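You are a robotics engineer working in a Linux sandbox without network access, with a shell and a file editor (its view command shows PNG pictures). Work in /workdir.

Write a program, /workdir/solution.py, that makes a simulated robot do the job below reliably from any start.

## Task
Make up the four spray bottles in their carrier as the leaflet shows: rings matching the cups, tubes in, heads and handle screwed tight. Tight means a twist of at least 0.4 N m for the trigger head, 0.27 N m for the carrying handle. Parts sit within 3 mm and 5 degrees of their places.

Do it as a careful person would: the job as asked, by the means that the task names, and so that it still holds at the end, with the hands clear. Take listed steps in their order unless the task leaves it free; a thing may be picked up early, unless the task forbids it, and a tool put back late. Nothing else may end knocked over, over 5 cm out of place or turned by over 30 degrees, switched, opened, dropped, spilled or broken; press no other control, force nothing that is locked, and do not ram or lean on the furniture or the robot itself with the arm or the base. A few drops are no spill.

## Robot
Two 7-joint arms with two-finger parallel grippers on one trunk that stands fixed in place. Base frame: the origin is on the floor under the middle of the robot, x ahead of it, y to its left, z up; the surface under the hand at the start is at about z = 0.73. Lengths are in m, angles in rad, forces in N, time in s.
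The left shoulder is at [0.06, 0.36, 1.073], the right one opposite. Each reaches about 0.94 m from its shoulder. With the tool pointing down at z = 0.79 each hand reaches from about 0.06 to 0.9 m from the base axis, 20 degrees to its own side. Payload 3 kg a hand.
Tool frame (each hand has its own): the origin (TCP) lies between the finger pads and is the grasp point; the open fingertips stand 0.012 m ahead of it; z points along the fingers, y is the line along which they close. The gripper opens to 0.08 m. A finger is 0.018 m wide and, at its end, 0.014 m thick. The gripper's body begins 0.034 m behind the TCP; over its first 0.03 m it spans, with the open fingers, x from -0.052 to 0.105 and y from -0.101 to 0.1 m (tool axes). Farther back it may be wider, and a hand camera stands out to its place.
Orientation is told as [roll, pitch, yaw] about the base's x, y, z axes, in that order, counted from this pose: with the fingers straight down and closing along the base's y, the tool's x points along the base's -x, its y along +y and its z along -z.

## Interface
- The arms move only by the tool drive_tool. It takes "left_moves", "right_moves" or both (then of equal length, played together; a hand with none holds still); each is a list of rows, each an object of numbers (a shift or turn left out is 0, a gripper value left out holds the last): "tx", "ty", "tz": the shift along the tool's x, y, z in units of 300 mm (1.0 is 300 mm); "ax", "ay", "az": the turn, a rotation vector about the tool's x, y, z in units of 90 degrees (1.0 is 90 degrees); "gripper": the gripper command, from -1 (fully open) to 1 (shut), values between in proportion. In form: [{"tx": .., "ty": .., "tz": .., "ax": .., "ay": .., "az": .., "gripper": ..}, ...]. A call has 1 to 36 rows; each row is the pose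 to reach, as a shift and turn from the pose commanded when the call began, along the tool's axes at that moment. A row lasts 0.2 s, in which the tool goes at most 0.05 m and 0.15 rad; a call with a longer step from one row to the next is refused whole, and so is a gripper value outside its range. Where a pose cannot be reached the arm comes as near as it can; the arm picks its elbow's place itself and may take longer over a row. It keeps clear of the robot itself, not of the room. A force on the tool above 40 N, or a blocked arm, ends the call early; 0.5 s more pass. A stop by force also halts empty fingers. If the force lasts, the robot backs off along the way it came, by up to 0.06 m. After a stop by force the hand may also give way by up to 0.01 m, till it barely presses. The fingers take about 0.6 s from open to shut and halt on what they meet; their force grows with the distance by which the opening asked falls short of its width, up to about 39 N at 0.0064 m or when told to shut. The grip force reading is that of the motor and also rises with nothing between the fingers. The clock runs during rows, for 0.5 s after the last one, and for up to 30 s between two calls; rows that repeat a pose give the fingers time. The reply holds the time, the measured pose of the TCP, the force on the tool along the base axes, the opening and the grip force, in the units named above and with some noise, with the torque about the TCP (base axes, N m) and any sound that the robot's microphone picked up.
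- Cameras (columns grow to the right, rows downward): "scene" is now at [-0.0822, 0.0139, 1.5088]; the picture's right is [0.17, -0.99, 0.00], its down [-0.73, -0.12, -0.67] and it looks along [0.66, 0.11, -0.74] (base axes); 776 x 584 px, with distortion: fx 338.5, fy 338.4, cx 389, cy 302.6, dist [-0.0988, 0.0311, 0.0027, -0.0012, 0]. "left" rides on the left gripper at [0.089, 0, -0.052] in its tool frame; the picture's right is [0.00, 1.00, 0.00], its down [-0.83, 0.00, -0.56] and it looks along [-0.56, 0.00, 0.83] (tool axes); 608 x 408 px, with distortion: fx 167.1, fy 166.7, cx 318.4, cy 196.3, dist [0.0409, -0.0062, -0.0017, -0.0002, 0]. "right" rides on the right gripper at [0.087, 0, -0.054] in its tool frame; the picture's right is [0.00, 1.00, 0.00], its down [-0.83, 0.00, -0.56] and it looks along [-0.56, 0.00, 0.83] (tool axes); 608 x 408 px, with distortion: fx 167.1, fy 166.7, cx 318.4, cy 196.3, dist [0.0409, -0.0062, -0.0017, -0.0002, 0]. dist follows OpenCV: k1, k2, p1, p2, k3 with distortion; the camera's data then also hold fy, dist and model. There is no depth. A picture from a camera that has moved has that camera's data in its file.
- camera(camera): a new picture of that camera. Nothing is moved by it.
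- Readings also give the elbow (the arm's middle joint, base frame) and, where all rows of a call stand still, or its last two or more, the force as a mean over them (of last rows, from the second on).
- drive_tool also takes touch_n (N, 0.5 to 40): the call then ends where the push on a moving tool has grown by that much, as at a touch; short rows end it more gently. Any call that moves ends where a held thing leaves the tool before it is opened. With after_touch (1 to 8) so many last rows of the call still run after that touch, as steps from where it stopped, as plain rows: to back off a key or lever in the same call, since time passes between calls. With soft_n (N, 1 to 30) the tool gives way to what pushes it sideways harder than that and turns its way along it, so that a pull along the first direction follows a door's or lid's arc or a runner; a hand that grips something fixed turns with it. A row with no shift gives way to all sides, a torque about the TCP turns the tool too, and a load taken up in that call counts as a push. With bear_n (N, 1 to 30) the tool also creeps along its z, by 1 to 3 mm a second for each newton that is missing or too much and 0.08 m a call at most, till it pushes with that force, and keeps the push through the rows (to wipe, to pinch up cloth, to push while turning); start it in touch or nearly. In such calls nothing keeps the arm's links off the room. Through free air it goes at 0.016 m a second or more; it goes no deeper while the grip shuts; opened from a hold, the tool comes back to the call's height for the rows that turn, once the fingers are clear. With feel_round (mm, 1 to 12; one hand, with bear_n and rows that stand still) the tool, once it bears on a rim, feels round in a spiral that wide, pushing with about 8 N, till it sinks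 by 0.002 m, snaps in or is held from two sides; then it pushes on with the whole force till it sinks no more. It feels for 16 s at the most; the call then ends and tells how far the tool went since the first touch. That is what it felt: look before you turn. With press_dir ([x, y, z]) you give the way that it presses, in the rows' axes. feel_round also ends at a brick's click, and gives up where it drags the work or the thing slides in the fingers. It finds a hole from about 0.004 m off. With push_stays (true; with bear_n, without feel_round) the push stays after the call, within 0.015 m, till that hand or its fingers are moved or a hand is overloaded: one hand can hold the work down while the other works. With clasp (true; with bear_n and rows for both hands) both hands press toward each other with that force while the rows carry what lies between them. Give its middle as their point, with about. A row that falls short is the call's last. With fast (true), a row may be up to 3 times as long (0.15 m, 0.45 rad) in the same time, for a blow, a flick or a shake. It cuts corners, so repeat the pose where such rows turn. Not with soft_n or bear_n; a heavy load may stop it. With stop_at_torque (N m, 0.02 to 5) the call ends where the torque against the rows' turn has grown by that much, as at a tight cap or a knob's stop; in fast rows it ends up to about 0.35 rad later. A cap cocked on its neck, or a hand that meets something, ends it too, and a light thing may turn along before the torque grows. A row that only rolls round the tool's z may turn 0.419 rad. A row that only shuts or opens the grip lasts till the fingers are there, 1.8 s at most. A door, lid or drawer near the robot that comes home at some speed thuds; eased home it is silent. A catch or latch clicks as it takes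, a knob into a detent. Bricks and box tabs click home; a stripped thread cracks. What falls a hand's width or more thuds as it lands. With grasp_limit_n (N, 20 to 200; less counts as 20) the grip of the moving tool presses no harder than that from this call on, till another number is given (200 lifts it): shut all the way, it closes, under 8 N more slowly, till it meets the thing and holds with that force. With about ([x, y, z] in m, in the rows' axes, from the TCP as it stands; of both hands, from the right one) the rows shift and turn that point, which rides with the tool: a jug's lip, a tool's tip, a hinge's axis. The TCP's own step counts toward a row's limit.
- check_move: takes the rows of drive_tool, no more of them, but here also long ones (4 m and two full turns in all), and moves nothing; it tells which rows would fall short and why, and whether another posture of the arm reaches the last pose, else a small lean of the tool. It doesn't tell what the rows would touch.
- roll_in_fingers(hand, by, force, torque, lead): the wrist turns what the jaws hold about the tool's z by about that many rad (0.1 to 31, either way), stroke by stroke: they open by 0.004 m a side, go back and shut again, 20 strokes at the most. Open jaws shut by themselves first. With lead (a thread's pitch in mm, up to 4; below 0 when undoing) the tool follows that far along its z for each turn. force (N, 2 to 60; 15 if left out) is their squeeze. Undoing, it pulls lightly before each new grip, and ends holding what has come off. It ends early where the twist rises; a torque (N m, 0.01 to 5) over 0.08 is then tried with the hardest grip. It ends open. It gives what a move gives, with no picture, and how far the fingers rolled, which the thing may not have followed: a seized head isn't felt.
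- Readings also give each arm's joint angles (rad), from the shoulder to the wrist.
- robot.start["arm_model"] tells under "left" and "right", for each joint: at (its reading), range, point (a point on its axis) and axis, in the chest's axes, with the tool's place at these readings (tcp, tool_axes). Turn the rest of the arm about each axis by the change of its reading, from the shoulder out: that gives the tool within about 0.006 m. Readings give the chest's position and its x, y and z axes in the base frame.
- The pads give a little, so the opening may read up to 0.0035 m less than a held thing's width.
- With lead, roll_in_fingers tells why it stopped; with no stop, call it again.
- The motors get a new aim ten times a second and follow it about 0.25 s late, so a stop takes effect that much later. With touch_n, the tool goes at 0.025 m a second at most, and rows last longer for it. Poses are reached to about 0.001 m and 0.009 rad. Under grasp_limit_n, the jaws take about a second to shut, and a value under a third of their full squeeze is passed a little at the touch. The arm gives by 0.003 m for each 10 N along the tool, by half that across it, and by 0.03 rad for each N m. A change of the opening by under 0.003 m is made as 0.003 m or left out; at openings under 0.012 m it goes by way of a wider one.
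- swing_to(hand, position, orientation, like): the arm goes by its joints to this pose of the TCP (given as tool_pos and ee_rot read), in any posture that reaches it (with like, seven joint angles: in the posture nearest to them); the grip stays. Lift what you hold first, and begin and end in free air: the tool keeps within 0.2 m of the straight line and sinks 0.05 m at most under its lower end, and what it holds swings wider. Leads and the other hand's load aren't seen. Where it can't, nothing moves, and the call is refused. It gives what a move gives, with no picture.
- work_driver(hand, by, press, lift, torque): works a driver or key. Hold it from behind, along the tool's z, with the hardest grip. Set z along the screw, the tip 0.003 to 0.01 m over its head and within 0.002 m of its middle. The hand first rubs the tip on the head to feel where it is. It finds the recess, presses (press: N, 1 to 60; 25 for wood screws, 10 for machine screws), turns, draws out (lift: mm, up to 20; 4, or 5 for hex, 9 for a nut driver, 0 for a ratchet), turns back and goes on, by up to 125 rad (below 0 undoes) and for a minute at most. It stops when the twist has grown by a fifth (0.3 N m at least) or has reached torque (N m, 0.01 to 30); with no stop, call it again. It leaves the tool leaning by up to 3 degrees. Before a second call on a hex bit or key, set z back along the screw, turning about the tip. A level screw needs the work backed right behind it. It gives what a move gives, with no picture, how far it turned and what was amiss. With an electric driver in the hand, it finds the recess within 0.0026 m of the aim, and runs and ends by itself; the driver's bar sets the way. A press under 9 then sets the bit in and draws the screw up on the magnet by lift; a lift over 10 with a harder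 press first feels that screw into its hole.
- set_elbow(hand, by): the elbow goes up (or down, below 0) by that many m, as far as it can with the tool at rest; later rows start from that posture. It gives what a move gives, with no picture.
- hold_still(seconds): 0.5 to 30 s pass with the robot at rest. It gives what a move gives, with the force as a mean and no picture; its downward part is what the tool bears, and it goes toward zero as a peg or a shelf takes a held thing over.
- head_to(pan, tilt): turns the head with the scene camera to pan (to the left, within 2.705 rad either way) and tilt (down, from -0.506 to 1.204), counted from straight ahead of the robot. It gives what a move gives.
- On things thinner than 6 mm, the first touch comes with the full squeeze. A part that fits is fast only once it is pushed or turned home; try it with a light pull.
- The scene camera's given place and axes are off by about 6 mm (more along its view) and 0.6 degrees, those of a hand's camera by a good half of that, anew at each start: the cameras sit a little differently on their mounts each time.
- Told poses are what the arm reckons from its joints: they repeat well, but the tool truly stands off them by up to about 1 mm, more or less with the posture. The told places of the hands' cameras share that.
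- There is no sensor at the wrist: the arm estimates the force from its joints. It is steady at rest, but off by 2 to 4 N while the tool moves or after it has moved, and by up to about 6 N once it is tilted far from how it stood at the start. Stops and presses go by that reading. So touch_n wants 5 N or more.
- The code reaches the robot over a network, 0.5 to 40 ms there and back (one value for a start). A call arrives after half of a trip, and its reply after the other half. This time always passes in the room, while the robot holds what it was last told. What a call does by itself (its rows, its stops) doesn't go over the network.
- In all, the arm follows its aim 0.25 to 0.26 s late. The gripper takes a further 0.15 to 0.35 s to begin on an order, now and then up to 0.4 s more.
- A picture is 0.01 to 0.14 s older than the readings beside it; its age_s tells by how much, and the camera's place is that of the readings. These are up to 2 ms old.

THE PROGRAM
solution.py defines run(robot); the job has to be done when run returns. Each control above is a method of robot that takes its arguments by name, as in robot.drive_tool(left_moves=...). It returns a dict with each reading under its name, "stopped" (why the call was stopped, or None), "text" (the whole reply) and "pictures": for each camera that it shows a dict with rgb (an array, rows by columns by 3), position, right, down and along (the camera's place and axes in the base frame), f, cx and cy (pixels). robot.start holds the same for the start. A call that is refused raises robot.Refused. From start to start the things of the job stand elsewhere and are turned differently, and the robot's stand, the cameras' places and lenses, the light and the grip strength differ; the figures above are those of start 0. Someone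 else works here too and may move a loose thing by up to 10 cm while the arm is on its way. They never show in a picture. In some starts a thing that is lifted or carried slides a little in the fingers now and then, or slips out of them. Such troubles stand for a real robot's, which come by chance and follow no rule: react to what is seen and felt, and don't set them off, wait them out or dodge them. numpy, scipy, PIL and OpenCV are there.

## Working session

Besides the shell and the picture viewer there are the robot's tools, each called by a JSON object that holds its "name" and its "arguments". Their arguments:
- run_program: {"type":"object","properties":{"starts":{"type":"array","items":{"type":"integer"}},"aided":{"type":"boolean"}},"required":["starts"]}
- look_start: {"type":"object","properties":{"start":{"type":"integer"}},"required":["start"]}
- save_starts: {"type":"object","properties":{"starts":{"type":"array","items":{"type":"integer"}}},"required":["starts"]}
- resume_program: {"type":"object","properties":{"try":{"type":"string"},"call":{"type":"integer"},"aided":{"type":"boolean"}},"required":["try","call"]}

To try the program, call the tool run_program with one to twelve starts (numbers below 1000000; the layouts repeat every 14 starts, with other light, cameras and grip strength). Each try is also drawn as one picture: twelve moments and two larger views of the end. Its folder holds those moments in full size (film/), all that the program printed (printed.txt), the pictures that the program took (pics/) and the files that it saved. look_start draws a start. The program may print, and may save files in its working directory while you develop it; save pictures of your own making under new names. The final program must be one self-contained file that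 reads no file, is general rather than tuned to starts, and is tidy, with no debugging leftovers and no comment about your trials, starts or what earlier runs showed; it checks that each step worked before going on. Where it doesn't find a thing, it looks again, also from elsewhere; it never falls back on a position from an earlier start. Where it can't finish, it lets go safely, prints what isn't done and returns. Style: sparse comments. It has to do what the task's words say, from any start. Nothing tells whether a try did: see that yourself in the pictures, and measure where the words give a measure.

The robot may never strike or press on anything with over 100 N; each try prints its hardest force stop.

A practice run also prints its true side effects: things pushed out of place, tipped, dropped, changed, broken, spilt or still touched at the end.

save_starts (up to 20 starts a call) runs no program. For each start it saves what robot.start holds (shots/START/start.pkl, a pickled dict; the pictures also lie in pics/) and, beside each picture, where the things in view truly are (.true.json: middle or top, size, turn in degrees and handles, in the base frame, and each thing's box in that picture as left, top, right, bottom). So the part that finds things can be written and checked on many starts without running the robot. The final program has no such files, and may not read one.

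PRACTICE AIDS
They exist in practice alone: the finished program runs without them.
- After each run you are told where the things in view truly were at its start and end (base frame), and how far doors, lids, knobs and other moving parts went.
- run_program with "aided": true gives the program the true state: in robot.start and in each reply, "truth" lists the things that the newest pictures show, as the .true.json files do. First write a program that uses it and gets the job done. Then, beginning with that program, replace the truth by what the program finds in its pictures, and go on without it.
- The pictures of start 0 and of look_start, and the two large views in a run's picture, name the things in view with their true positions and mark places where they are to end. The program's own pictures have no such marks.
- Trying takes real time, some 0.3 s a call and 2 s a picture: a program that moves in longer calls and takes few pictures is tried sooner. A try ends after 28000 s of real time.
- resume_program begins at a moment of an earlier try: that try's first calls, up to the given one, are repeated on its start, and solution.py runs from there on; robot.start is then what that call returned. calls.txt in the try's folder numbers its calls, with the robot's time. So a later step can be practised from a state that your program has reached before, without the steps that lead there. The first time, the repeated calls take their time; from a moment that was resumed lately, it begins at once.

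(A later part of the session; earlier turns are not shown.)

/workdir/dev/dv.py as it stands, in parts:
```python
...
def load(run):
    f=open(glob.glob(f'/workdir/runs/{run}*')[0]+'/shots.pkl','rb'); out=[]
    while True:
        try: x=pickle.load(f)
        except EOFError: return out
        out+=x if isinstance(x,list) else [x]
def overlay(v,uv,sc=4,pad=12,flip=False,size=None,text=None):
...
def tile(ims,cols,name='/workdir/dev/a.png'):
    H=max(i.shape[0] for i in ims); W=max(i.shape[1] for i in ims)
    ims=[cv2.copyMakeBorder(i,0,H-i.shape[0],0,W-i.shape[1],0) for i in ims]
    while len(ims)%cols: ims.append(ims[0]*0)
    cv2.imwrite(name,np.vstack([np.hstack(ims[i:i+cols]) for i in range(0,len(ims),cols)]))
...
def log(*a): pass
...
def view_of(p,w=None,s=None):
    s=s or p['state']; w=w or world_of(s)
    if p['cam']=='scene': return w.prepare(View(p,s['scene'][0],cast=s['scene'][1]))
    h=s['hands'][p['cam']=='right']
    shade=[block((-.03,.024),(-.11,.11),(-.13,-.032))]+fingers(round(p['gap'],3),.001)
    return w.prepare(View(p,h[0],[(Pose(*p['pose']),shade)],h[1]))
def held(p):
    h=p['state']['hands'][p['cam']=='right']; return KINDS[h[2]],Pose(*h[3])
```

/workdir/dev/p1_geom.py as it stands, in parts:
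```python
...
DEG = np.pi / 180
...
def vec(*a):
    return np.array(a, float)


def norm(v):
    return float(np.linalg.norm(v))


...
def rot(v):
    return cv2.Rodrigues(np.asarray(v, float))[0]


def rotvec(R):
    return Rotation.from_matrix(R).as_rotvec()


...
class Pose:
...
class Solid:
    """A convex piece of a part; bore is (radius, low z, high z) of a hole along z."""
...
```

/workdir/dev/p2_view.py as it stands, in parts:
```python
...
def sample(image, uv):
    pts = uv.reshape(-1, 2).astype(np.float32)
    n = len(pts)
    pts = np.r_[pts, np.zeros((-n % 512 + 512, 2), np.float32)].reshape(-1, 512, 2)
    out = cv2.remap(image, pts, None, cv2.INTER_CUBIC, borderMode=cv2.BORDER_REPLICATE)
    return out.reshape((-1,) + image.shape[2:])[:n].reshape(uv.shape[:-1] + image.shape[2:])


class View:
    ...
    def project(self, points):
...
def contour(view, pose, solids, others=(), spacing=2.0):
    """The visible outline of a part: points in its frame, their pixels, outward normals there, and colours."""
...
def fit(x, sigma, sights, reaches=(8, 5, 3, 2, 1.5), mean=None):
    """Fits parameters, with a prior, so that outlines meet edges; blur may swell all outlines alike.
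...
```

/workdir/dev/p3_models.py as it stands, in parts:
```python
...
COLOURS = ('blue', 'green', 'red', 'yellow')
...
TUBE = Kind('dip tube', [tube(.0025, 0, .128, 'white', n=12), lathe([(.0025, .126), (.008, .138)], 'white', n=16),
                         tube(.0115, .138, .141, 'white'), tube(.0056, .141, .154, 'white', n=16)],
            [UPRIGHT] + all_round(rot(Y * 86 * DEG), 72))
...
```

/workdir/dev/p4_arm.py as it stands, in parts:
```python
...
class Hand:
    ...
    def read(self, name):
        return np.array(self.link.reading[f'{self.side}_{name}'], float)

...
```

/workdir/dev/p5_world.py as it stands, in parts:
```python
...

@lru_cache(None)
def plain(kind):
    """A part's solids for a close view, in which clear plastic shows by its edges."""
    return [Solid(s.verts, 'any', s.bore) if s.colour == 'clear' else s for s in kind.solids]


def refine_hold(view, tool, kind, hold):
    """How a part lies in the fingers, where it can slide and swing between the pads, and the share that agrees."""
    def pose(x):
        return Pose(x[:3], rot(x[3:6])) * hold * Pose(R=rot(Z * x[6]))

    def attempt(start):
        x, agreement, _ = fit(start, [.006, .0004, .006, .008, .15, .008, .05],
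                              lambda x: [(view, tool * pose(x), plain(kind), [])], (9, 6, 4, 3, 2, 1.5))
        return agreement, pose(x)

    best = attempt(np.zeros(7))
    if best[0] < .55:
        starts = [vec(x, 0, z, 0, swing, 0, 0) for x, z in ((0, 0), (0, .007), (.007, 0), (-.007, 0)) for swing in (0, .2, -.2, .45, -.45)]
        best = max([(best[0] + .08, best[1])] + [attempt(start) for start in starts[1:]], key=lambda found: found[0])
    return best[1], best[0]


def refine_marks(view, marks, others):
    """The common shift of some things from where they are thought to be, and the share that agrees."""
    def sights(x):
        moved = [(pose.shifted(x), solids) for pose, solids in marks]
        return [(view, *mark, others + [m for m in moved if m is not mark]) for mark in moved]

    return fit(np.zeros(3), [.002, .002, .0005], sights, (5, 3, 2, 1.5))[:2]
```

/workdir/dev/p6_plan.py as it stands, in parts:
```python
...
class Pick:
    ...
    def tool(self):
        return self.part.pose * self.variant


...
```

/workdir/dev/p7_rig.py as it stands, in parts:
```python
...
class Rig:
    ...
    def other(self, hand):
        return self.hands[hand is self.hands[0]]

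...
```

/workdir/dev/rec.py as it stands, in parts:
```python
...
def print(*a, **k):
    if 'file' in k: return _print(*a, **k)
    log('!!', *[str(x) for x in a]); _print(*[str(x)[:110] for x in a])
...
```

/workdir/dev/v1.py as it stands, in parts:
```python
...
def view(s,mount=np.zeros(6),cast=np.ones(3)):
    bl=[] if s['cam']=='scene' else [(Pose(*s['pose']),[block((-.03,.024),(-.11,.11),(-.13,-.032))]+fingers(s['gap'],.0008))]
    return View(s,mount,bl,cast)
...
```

View /workdir/dev/a.png

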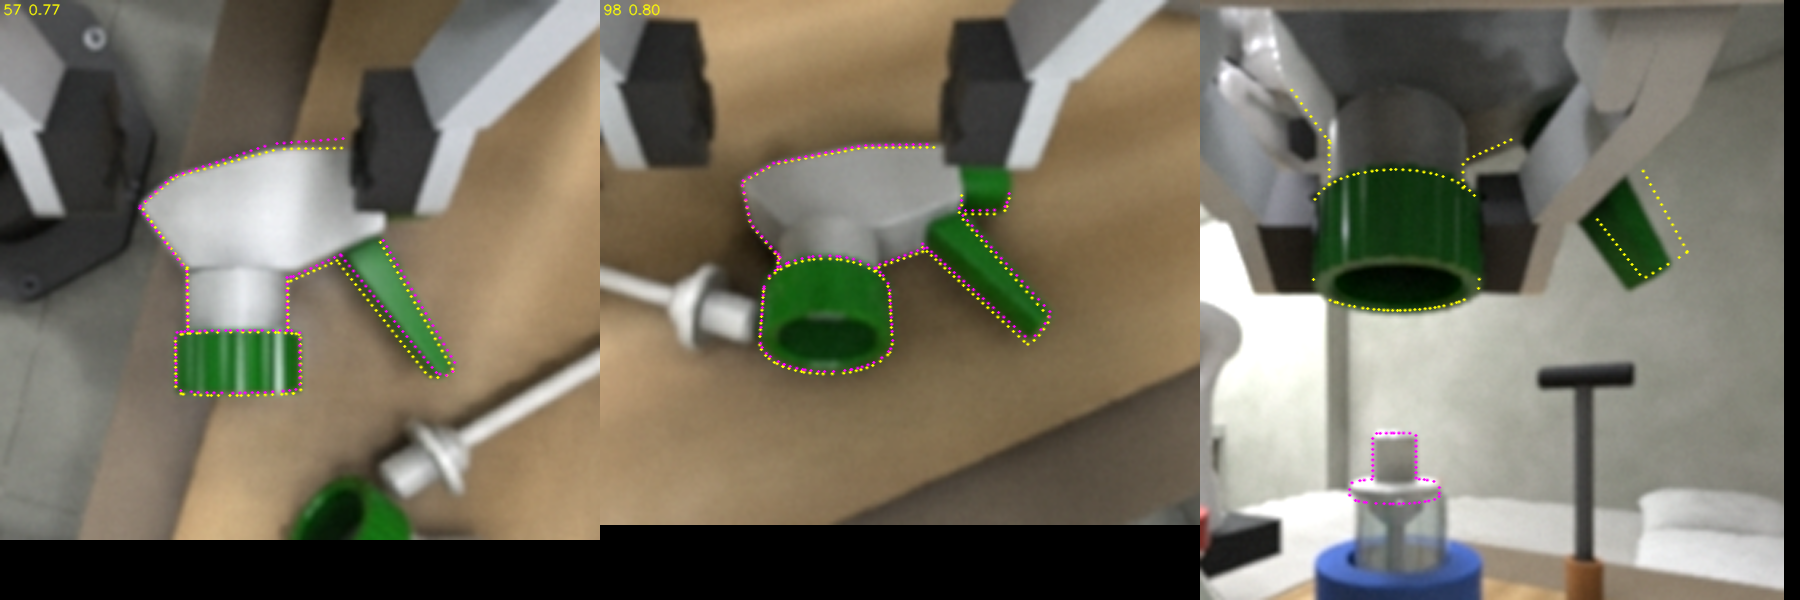

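```bash
cd /workdir/dev; cat > y6.py <<'E'
from dv import *
cases=[c for c in pickle.load(open('holds.pkl','rb')) if held(c[2])[0] is TUBE]
SOL=[Solid(s.verts,'any',s.bore) for s in TUBE.solids]
def strength(view,pose,solids):
    _,uv,n,_=contour(view,pose,solids,spacing=1)
    s=np.arange(-1.5,1.51,.5); line=uv[:,None]+s[:,None]*n[:,None]; side=np.c_[-n[:,1],n[:,0]][:,None]
    rgb=np.log(8+sum(sample(view.rgb,line+k*side) for k in (-1,0,1)).clip(0)/3)
    return np.linalg.norm(rgb[:,4:]-rgb[:,:-4],axis=2).max(1)
ims=[]
for (run,i,p) in cases:
    v=view_of(p); k,hold=held(p); T=Pose(*p['pose'])
    x,ag,_=fit(np.zeros(6),[.003,.0004,.003,.008,.01,.008],lambda x:[(v,T*Pose(x[:3],rot(x[3:]))*hold,SOL,[])],(4,3,2,1.5))
    h=Pose(x[:3],rot(x[3:]))*hold; sw=np.arange(-12,12.1,2)
    c=np.array([np.sum(np.minimum(strength(v,T*Pose(R=rot(Y*t*DEG))*h,SOL[:1])/.12,1)-.6) for t in sw])
    print(f'{run[4:]} {i} {np.round(x[:3]*1000,1)} {ag:.2f}',np.round(c-c[6]).astype(int))
    uv=contour(v,T*hold,SOL)[1]; uv=uv[[uv[:,1].argmin(),uv[:,1].argmax()]]
    ims.append(overlay(v,[uv],pad=25,size=420,flip=True))
tile(ims,9)
E
timeout 300 python3 y6.py
```

```text
start10 41 [-1.6  0.1  1.8] 0.78 [-28 -21 -17 -13  -9  -4   0   2  -1  -7  -7  -9 -14]
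start10 47 [-1.9  0.2  1.5] 0.75 [-18 -15 -13 -12  -8  -3   0   3  -1  -6  -5  -5  -8]
start10 49 [-1.  -0.3  0.9] 0.94 [-21 -18 -14 -10  -8  -5   0  -7  -9 -11 -13  -9 -12]
start10 56 [-1.9 -0.2  2.1] 0.80 [-21 -17 -12 -10  -7  -4   0   0  -1  -8  -5  -2  -7]
start11 31 [-0.5  0.1 -0.7] 0.77 [-22 -17 -13 -10  -7  -4   0   3   5   3   7  10   8]
start11 34 [-2.6 -0.   0.4] 0.84 [-17 -15 -11  -8  -6  -4   0   4   4   5   6   6   6]
start11 45 [-1.5 -0.   1.1] 0.88 [-18 -15 -13  -9  -7  -3   0   2   5   5   5   7   7]
start11 48 [-1.1 -0.  -0.1] 0.96 [-18 -15 -13 -10  -7  -3   0   0   5   4   6   5   6]
start11 60 [-0.8  0.2 -0.3] 0.93 [-18 -16 -12 -10  -6  -5   0   0   1   3   3   5   5]
start4 31 [-0.4  0.2  0.8] 0.91 [-19 -17 -13 -10  -7  -4   0   1   3   2   2   0  -2]
start4 39 [-1.7 -0.1  1.9] 0.71 [-13 -11 -10  -8  -6  -3   0   2   4   3   0  -2  -5]
start4 41 [-1.2 -0.1  1.8] 0.96 [-20 -16 -14 -10  -8  -4   0   1   5   5   8   4   3]
start4 53 [-1.1 -0.1  0.2] 0.96 [-20 -17 -14 -11  -8  -5   0   0  -1   1   4   4   1]
start9 48 [-0.4  0.1  0.2] 0.56 [-20 -16 -16 -14  -9  -5   0   2   2  -3  -5  -7  -4]
start9 65 [ 1.7  0.2 -0.8] 0.61 [-12  -9  -7  -5  -3   0   0  -1   0  -2   1   4   3]
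start9 71 [-1.7 -0.1  0.9] 0.68 [-13  -9  -5  -2   0   1   0   0   1  -1  -3  -3  -5]
start9 75 [-1.1  0.2  0.3] 0.96 [-20 -16 -11  -9  -7  -2   0   2   4   5   4   4   6]
```

View /workdir/dev/a.png

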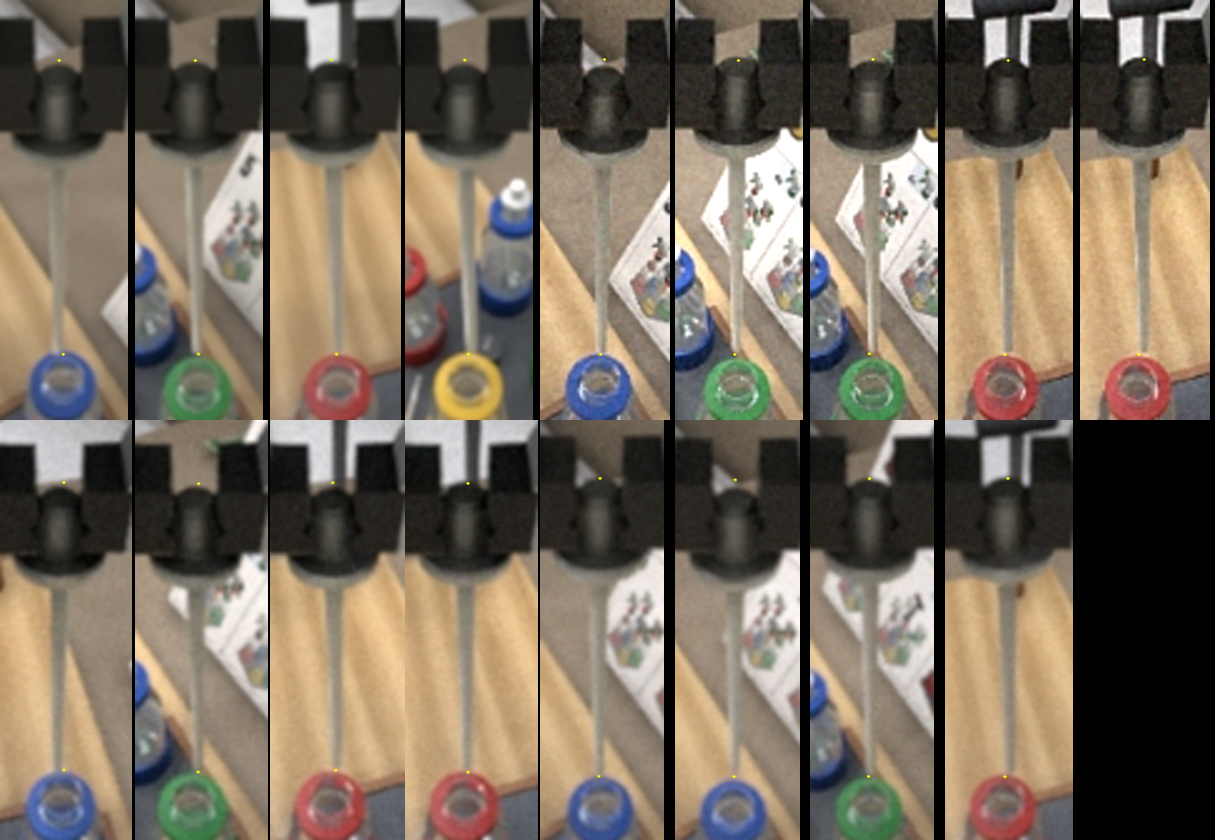

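```bash
cd /workdir/dev; python3 - <<'E'
s=open('p5_world.py').read()
i=s.index('@lru_cache(None)\ndef plain'); j=s.index('def refine_marks')
s=s[:i]+'''@lru_cache(None)
def plain(kind):
    """A part's solids for a close view, in which pale plastic shows by its edges rather than its colour."""
    return [s if s.colour in COLOURS else Solid(s.verts, 'any', s.bore) for s in kind.solids]


def tube_swing(view, tool, hold):
    """A held tube swings along the line of sight, so that only the end of its shaft tells how far."""
    swings = np.arange(-14, 14, .25) * DEG
    tips = tool([rot(Y * swing) @ (hold.p + .002 * X) for swing in swings])
    light = np.log(8 + sample(cv2.GaussianBlur(view.rgb, (0, 0), .7), view.project(tips)).clip(0))
    step = light[6:] - light[:-6]
    change = np.linalg.norm(step - .7 * step.mean(1, keepdims=True), axis=1)
    first = np.argmax(change > .1)
    return swings[3 + first + change[first:first + 5].argmax()] if first else 0.0


def refine_hold(view, tool, kind, hold):
    """How a part lies in the fingers, where it can slide and swing between the pads, and the share that agrees."""
    def pose(x):
        return Pose(x[:3], rot(x[3:6])) * hold * Pose(R=rot(Z * x[6]))

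    def attempt(x, z, swing):
        x, agreement, _ = fit(vec(x, 0, z, 0, swing, 0, 0), [.004, .0004, .004, .008, .01 if kind is TUBE else .08, .008, .05],
                              lambda x: [(view, tool * pose(x), plain(kind), [])], (7, 5, 3, 2, 1.5))
        return pose(x), agreement

    found, agreement = attempt(0, 0, 0)
    if agreement < .65:
        others = [attempt(x, z, swing) for x, z in ((0, 0), (0, .006), (.006, 0), (-.006, 0))
                  for swing in ((0,) if kind is TUBE else (0, .15, -.15, .35, -.35))]
        found, agreement = max([(found, agreement)] + [other for other in others if other[1] > agreement + .12], key=lambda f: f[1])
    if kind is TUBE:
        found = Pose(R=rot(Y * tube_swing(view, tool, found))) * found
    return found, agreement


'''+s[j:]
open('p5_world.py','w').write(s)
E
cat > y7.py <<'E'
from dv import *
rng=np.random.default_rng(0)
for (run,i,p) in pickle.load(open('holds.pkl','rb')):
    v=view_of(p); k,hold=held(p); T=Pose(*p['pose']); out=[]
    c=(T*hold)(k.middle); t=[x for x in p['truth'] if k.name.split()[-1] in x['name']]; x=min(t,key=lambda x:norm(x['centre']-c))
    h0,a=refine_hold(v,T,k,hold)
    sw=lambda h:rotvec(h.R@hold.R.T)[1]/DEG
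    for _ in range(3):
        h,a2=refine_hold(v,T,k,Pose(rng.uniform(-.005,.005,3)*[1,0,1],rot(Y*rng.uniform(-8,8)*DEG))*hold); out.append(f'{norm(h.p-h0.p)*1000:.1f}/{sw(h)-sw(h0):.0f}')
    print(run[9:],i,k.name[-6:],np.round(T.R.T@(x['centre']-(T*h0)(k.middle))*1000,1),'foot',np.round((h0.p-hold.p)*1000,1),'sw %.1f a %.2f'%(sw(h0),a),*out)
E
timeout 500 python3 y7.py | sed 's/  */ /g'
```

```text
10 15 bottle [-1.9 -0.5 1.9] foot [ 0. -0. -0.3] sw -0.4 a 0.86 0.4/-0 0.2/-0 10.5/-5
10 17 bottle [-1.8 -0.1 1.3] foot [ 0.5 0.5 -0.5] sw 0.1 a 0.88 0.3/0 0.3/-0 0.5/0
10 27 bottle [-2.2 -0.7 1.7] foot [-0.5 -0.3 1.4] sw -0.3 a 0.83 0.2/0 0.2/-0 0.3/0
10 29 bottle [0.5 0. 8.9] foot [-0.1 0.4 -9.5] sw -3.1 a 0.83 3.6/-0 1.4/-1 8.4/3
10 33 e ring [-0.9 -0.2 1.4] foot [-0.2 0.1 2.2] sw -0.5 a 0.84 1.0/-1 0.2/0 0.3/-0
10 35 n ring [ 1.9 0. -0.4] foot [-1.6 0.1 0.7] sw -1.1 a 0.80 0.2/0 0.3/0 0.0/0
10 37 d ring [-1. -0.4 0.9] foot [ 0.3 0.1 -0.4] sw 0.3 a 0.77 0.1/-0 0.2/-0 0.2/0
10 39 w ring [-0.9 0.4 1. ] foot [ 2.8 -0.1 -0.6] sw -0.3 a 0.79 0.0/0 0.5/-0 0.9/-0
10 41 p tube [ 0.6 -0.1 3.7] foot [ 0.4 1.5 -3.5] sw 0.3 a 0.81 4.9/1 4.8/1 0.5/0
10 47 p tube [ 1.6 -1.2 -1.6] foot [-0.5 0.4 1.7] sw 0.6 a 0.75 4.7/1 0.5/-0 1.2/-3
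10 49 p tube [ 1.2 0.3 -0.4] foot [-0.6 -2.4 1. ] sw 0.2 a 0.93 0.8/1 1.6/0 0.7/0
10 56 p tube [ 2.7 -0.5 -1.7] foot [-2.6 -2.1 2.6] sw -0.0 a 0.83 1.2/-0 2.4/-2 0.6/-0
10 58 r head [ 1.1 -0.9 1.2] foot [ 0.5 0.2 -0.8] sw 2.7 a 0.82 0.3/-0 2.0/1 1.1/0
10 67 r head [0.9 0.1 1.5] foot [-0.5 -0. -0.8] sw 5.3 a 0.65 1.1/-2 1.3/-2 0.6/-0
10 76 r head [ 0.7 -0.4 0.6] foot [ 0.4 0.2 -2.3] sw 3.4 a 0.92 0.4/0 0.4/0 1.2/1
10 85 r head [ 0.9 -0.6 0.6] foot [ 0.7 -0. -0.7] sw 2.6 a 0.90 0.2/0 0.0/0 0.3/1
11 15 bottle [-0. -0.9 1.2] foot [-1.2 0.4 -1.2] sw -1.0 a 0.95 4.3/-1 4.2/0 11.5/-5
11 17 bottle [-0.6 -0.5 0.8] foot [-0.5 0.2 0.6] sw -0.4 a 0.84 10.9/-5 3.6/0 3.2/0
11 19 bottle [-0.3 0. 1.3] foot [-0.8 -0.4 -0.9] sw -0.1 a 0.84 10.5/-5 10.5/-6 10.4/-6
11 21 bottle [0.5 0.2 2.3] foot [ 0.9 0.3 -2.6] sw -0.5 a 0.97 2.4/-1 1.9/1 24.3/9
11 23 e ring [ 1.1 -0.6 -0.5] foot [-1. -0.2 0.4] sw -0.1 a 0.81 0.8/-0 0.2/0 0.7/-0
11 25 n ring [ 0.4 -0.3 0.9] foot [-0.7 0.2 0.5] sw -0.7 a 0.80 0.2/0 0.2/0 0.2/-0
11 27 d ring [ 0.9 -0.6 0.3] foot [-2.6 -0.4 -0.2] sw -0.5 a 0.82 0.4/-0 0.1/0 0.2/0
11 29 w ring [ 1.6 -0.7 -0. ] foot [-0.8 -0. 0.9] sw 2.4 a 0.89 0.2/0 0.2/-0 0.8/0
11 31 p tube [ 0.2 -0.1 2.1] foot [ 0.2 -0.5 -0.7] sw 0.3 a 0.75 1.1/0 2.0/0 5.7/2
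11 34 p tube [ 2.2 -0.2 -0.5] foot [-1. -0.7 0.7] sw 0.7 a 0.86 1.8/-1 1.1/-0 5.1/-1
11 45 p tube [ 1.6 -0.3 -0.8] foot [-0.3 -1.8 1.3] sw 0.5 a 0.87 1.3/-1 1.5/-1 1.0/-0
11 48 p tube [ 0.5 -0.1 -0.3] foot [ 0.5 -1.7 -0.1] sw 0.5 a 0.97 1.4/-0 1.6/0 0.7/-0
11 60 p tube [ 0.3 0. -0.7] foot [ 0.4 -2.5 -0.2] sw 0.5 a 0.94 0.8/-0 2.0/1 0.5/-0
4 15 bottle [-0.7 -1.2 0.6] foot [-1.3 0.2 -0.1] sw -0.5 a 0.84 10.7/-5 0.1/-0 0.2/-0
4 17 bottle [-0.2 -0.6 0.2] foot [-0.7 -0.8 0.2] sw -0.7 a 0.88 0.3/-0 11.2/-4 0.6/-1
4 19 bottle [-0.2 -1.1 0.2] foot [ 1. -0.9 -0.8] sw 0.1 a 0.84 0.2/0 11.0/-5 11.2/-5
4 21 bottle [-0.8 0.1 1.4] foot [0.1 0.6 0.9] sw -0.1 a 0.80 0.2/-0 1.0/0 1.0/0
4 23 e ring [ 1.5 0.1 -0.2] foot [-0.8 0. 0.6] sw -0.8 a 0.81 0.1/0 0.4/-0 0.1/0
4 25 n ring [0.7 0. 0.1] foot [-2.6 0. 1. ] sw -0.8 a 0.81 0.6/-0 1.3/-1 0.0/-0
4 27 d ring [ 0.6 -0.9 0.6] foot [-1.1 0.3 -0.7] sw 0.9 a 0.80 0.5/-0 0.2/0 0.1/0
4 29 w ring [ 0.7 -0.5 0.4] foot [-0.2 0.3 -1.1] sw 0.5 a 0.82 0.1/0 0.3/0 0.0/0
4 31 p tube [ 1.2 0.2 -1.1] foot [0. 1.9 1.8] sw 0.5 a 0.94 0.4/0 1.6/1 0.2/-0
4 39 p tube [ 2. -0.2 -1.6] foot [-0.2 -0.4 2.3] sw 0.7 a 0.71 2.0/-0 1.2/-0 2.2/-1
4 41 p tube [ 0.7 -0.1 -1.1] foot [-0.3 -1.9 2. ] sw 0.4 a 0.97 4.4/1 5.9/1 5.4/-1
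4 53 p tube [ 1.9 -0.1 -0.7] foot [-0. -1.1 0.4] sw 0.5 a 0.97 0.5/0 0.2/-0 0.6/0
8 15 bottle [ 0.7 -0.1 0.3] foot [-1.1 0.1 1. ] sw 0.3 a 0.70 0.0/-0 0.8/-1 10.7/-6
8 17 bottle [-0.4 0.3 1. ] foot [ 0.5 0.6 -0. ] sw -0.2 a 0.89 0.2/0 0.2/-0 0.4/-0
9 23 bottle [0. 0.2 0.9] foot [ 0.9 0.6 -1.8] sw -0.3 a 0.82 11.5/-5 0.1/-0 0.5/1
9 25 bottle [-0.2 -1. 0.3] foot [0.6 2.4 0.5] sw 0.3 a 0.79 14.8/7 1.1/-1 2.0/1
9 27 bottle [ 0.9 -0.9 -1.6] foot [0.4 1.3 0.6] sw 1.0 a 0.77 0.6/-1 1.6/-2 0.4/-0
9 29 bottle [-0.7 -1. 0.6] foot [-0.4 1.3 -0.5] sw -0.8 a 0.82 11.2/-5 0.2/-0 0.3/-0
9 31 e ring [ 0.7 -0.7 0. ] foot [-1.1 1. -0.1] sw -0.3 a 0.80 0.6/-1 0.2/0 0.2/-0
9 41 n ring [ 2.3 -0.3 -0.1] foot [-1.1 0.2 -0.1] sw -0.3 a 0.74 0.4/0 0.4/0 0.2/-0
9 43 d ring [ 1.5 -0.8 -0.5] foot [-1.8 0.9 0.4] sw -1.3 a 0.88 1.4/-1 0.2/0 0.7/-0
9 46 w ring [ 1. -0.7 1.2] foot [1.6 0. 0.1] sw 2.0 a 0.74 0.2/-0 0.7/0 0.2/-0
9 48 p tube [ 2. 0.5 -1.4] foot [ 0.2 -0.6 1.1] sw 0.7 a 0.58 1.5/0 1.6/-0 0.8/-0
9 65 p tube [ 1.4 0.3 -1.5] foot [ 0.8 -0.3 3.2] sw 1.1 a 0.67 0.4/-0 5.2/-1 4.3/1
9 71 p tube [ 1.8 -0.7 -0.6] foot [0.1 0.1 1.1] sw 0.8 a 0.68 0.7/0 1.0/0 2.1/-4
9 75 p tube [ 0.9 0.4 -0.8] foot [-0.4 -2.5 0.2] sw 0.2 a 0.95 0.7/0 2.2/-1 3.6/1
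```

```bash
cd /workdir; ls; ls dev; wc -l dev/p*.py; cat dev/mk.sh; cat dev/rec.py
```

```text
dev
pics
runs
shots
solution.py
start0
a.png
b.png
base.py
cal.pkl
dv.py
e1.py
e2.py
fix1.npy
fix2.npy
head.npy
heads1.pkl
holds.pkl
lg.sh
m1.png
mk.sh
mont.py
p1_geom.py
p2_view.py
p3_models.py
p4_arm.py
p5_world.py
p6_plan.py
p7_rig.py
p8_job.py
rec.py
show.py
t1.py
t10.py
t11.py
t12.py
t2.py
t3.py
t4.py
t5.py
t6.py
t7.py
t8.py
t9.py
things.txt
u1.py
u2.py
u3.py
u4.py
u5.py
v1.py
v2.py
v3.py
v4.py
vis.py
w0.py
w1.py
w2.py
w3.py
w4.py
w5.py
worlds.pkl
x1.py
y1.py
y2.py
y3.py
y4.py
y5.py
y6.py
y7.py
  182 dev/p1_geom.py
  197 dev/p2_view.py
  147 dev/p3_models.py
  177 dev/p4_arm.py
  310 dev/p5_world.py
  313 dev/p6_plan.py
  279 dev/p7_rig.py
  218 dev/p8_job.py
 1823 total
#!/bin/bash
cd /workdir/dev; cat p[0-9]*_*.py rec.py "$@" > ../solution.py


import pickle, time, os, traceback
np.set_printoptions(precision=4, suppress=True, linewidth=250)
CALLS = [0]; T0 = time.time(); LINK = []; TAG = ['']; KEEP = True
KINDS = {k.name: k for k, _ in SET}
def log(*a):
    f = lambda x: round(float(x), 4) if isinstance(x, (float, np.floating)) else {k: f(v) for k, v in x.items()} if isinstance(x, dict) else x[:130] if isinstance(x, str) else x
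    print(f'[{CALLS[0]} p{NPIC[0]} t{LINK[0].reading["t"]:.0f}]', *map(f, a), flush=True, file=LOG)
NPIC = [0]; LOG = open('log.txt', 'a'); _print = print
def print(*a, **k):
    if 'file' in k: return _print(*a, **k)
    log('!!', *[str(x) for x in a]); _print(*[str(x)[:110] for x in a])
class Counting:
    def __init__(s, r): s.r = r; s.start = r.start; s.Refused = r.Refused
    def __getattr__(s, n):
        def call(**k):
            CALLS[0] += 1
            return getattr(s.r, n)(**k)
        return call
def _rec(self, camera):
    r = self.robot.camera(camera=camera); pic = dict(r['pictures'][camera]); rd = self.reading
    pic.update(cam=camera, truth=r.get('truth'), tag=TAG[0], t=rd['t'], reading={k: v for k, v in rd.items() if k not in ('pictures', 'arm_model', 'text', 'truth')})
    if camera != 'scene':
        pic['pose'] = (np.array(rd[camera + '_tool_pos']), Rotation.from_euler('xyz', rd[camera + '_ee_rot']).as_matrix() @ DOWN); pic['gap'] = rd[camera + '_finger_gap']
    pic['state'] = state(JOB[0])
    if KEEP: pickle.dump(pic, open('shots.pkl', 'ab'))
    NPIC[0] += 1
    return pic
Link.picture = _rec
JOB = []
def state(job):
    w = job.world
    if not w: return None
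    P = lambda p: (p.p.copy(), p.R.copy())
    return dict(call=CALLS[0], station=P(w.station), colours=w.colours, leaflet=[P(p) for p, _ in w.leaflet], parts=[(p.kind.name, P(p.pose), p.state) for p in w.parts],
                stacks=[{k.name: w.parts.index(p) for k, p in s.items() if p in w.parts} for s in job.stacks], scene=(job.mount, job.cast),
                hands=[(h.mount, h.cast, h.load and h.load.kind.name, h.hold and P(h.hold)) for h in job.hands])
def restore(job, s):
    w = job.world = World(Pose(*s['station']), s['colours'])
    w.leaflet = [(Pose(*p), m) for p, m in zip(s['leaflet'], (LEAFLET, LEAFLET_FOOT))]
    w.parts = [Part(KINDS[k], Pose(*p), st) for k, p, st in s['parts']]
    job.stacks = [{KINDS[k]: w.parts[i] for k, i in st.items()} for st in s['stacks']]
    job.mount, job.cast = s['scene']; job.surveys = 1
    for h, v in zip(job.hands, s['hands']): h.mount, h.cast = v[:2]
_init = Job.__init__
def _jinit(self, robot):
    _init(self, robot); JOB[:] = [self]; LINK[:] = [self.link]
Job.__init__ = _jinit
_persist = Job.persist; STEP = [0]
def _p(self, step, *a):
    TAG[0] = f'{step.__name__}{a}'
    log('=== step', STEP[0], TAG[0], 'cpu %.0f wall %.0f' % (time.process_time(), time.time() - T0))
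    pickle.dump((STEP[0], state(self), self.link.robot.start['arm_model']), open('states.pkl', 'ab')); STEP[0] += 1
    return _persist(self, step, *a)
Job.persist = _p
_run = run; RESUME = None; LAST = 99
def run(robot):
    import warnings; warnings.simplefilter('ignore')
    if RESUME:
        import glob
        f = open(glob.glob(f'/workdir/runs/{RESUME[0]}*')[0] + '/states.pkl', 'rb')
        while True:
            n, s, model = pickle.load(f)
            if n == RESUME[1]: break
        robot.start.setdefault('arm_model', model)
        STEP[0] = n; CALLS[0] = s['call']
        Job.find_bearings = lambda self: restore(self, s)
        _survey = Job.survey
        def first(self): Job.survey = _survey
        Job.survey = first
    _steps = Job.steps; n0 = STEP[0]
    Job.steps = lambda self: _steps(self)[n0:LAST]
    _run(Counting(robot))
    log('end', 'cpu %.0f wall %.0f' % (time.process_time(), time.time() - T0))
def PRESS(job, hand, part): pass
```

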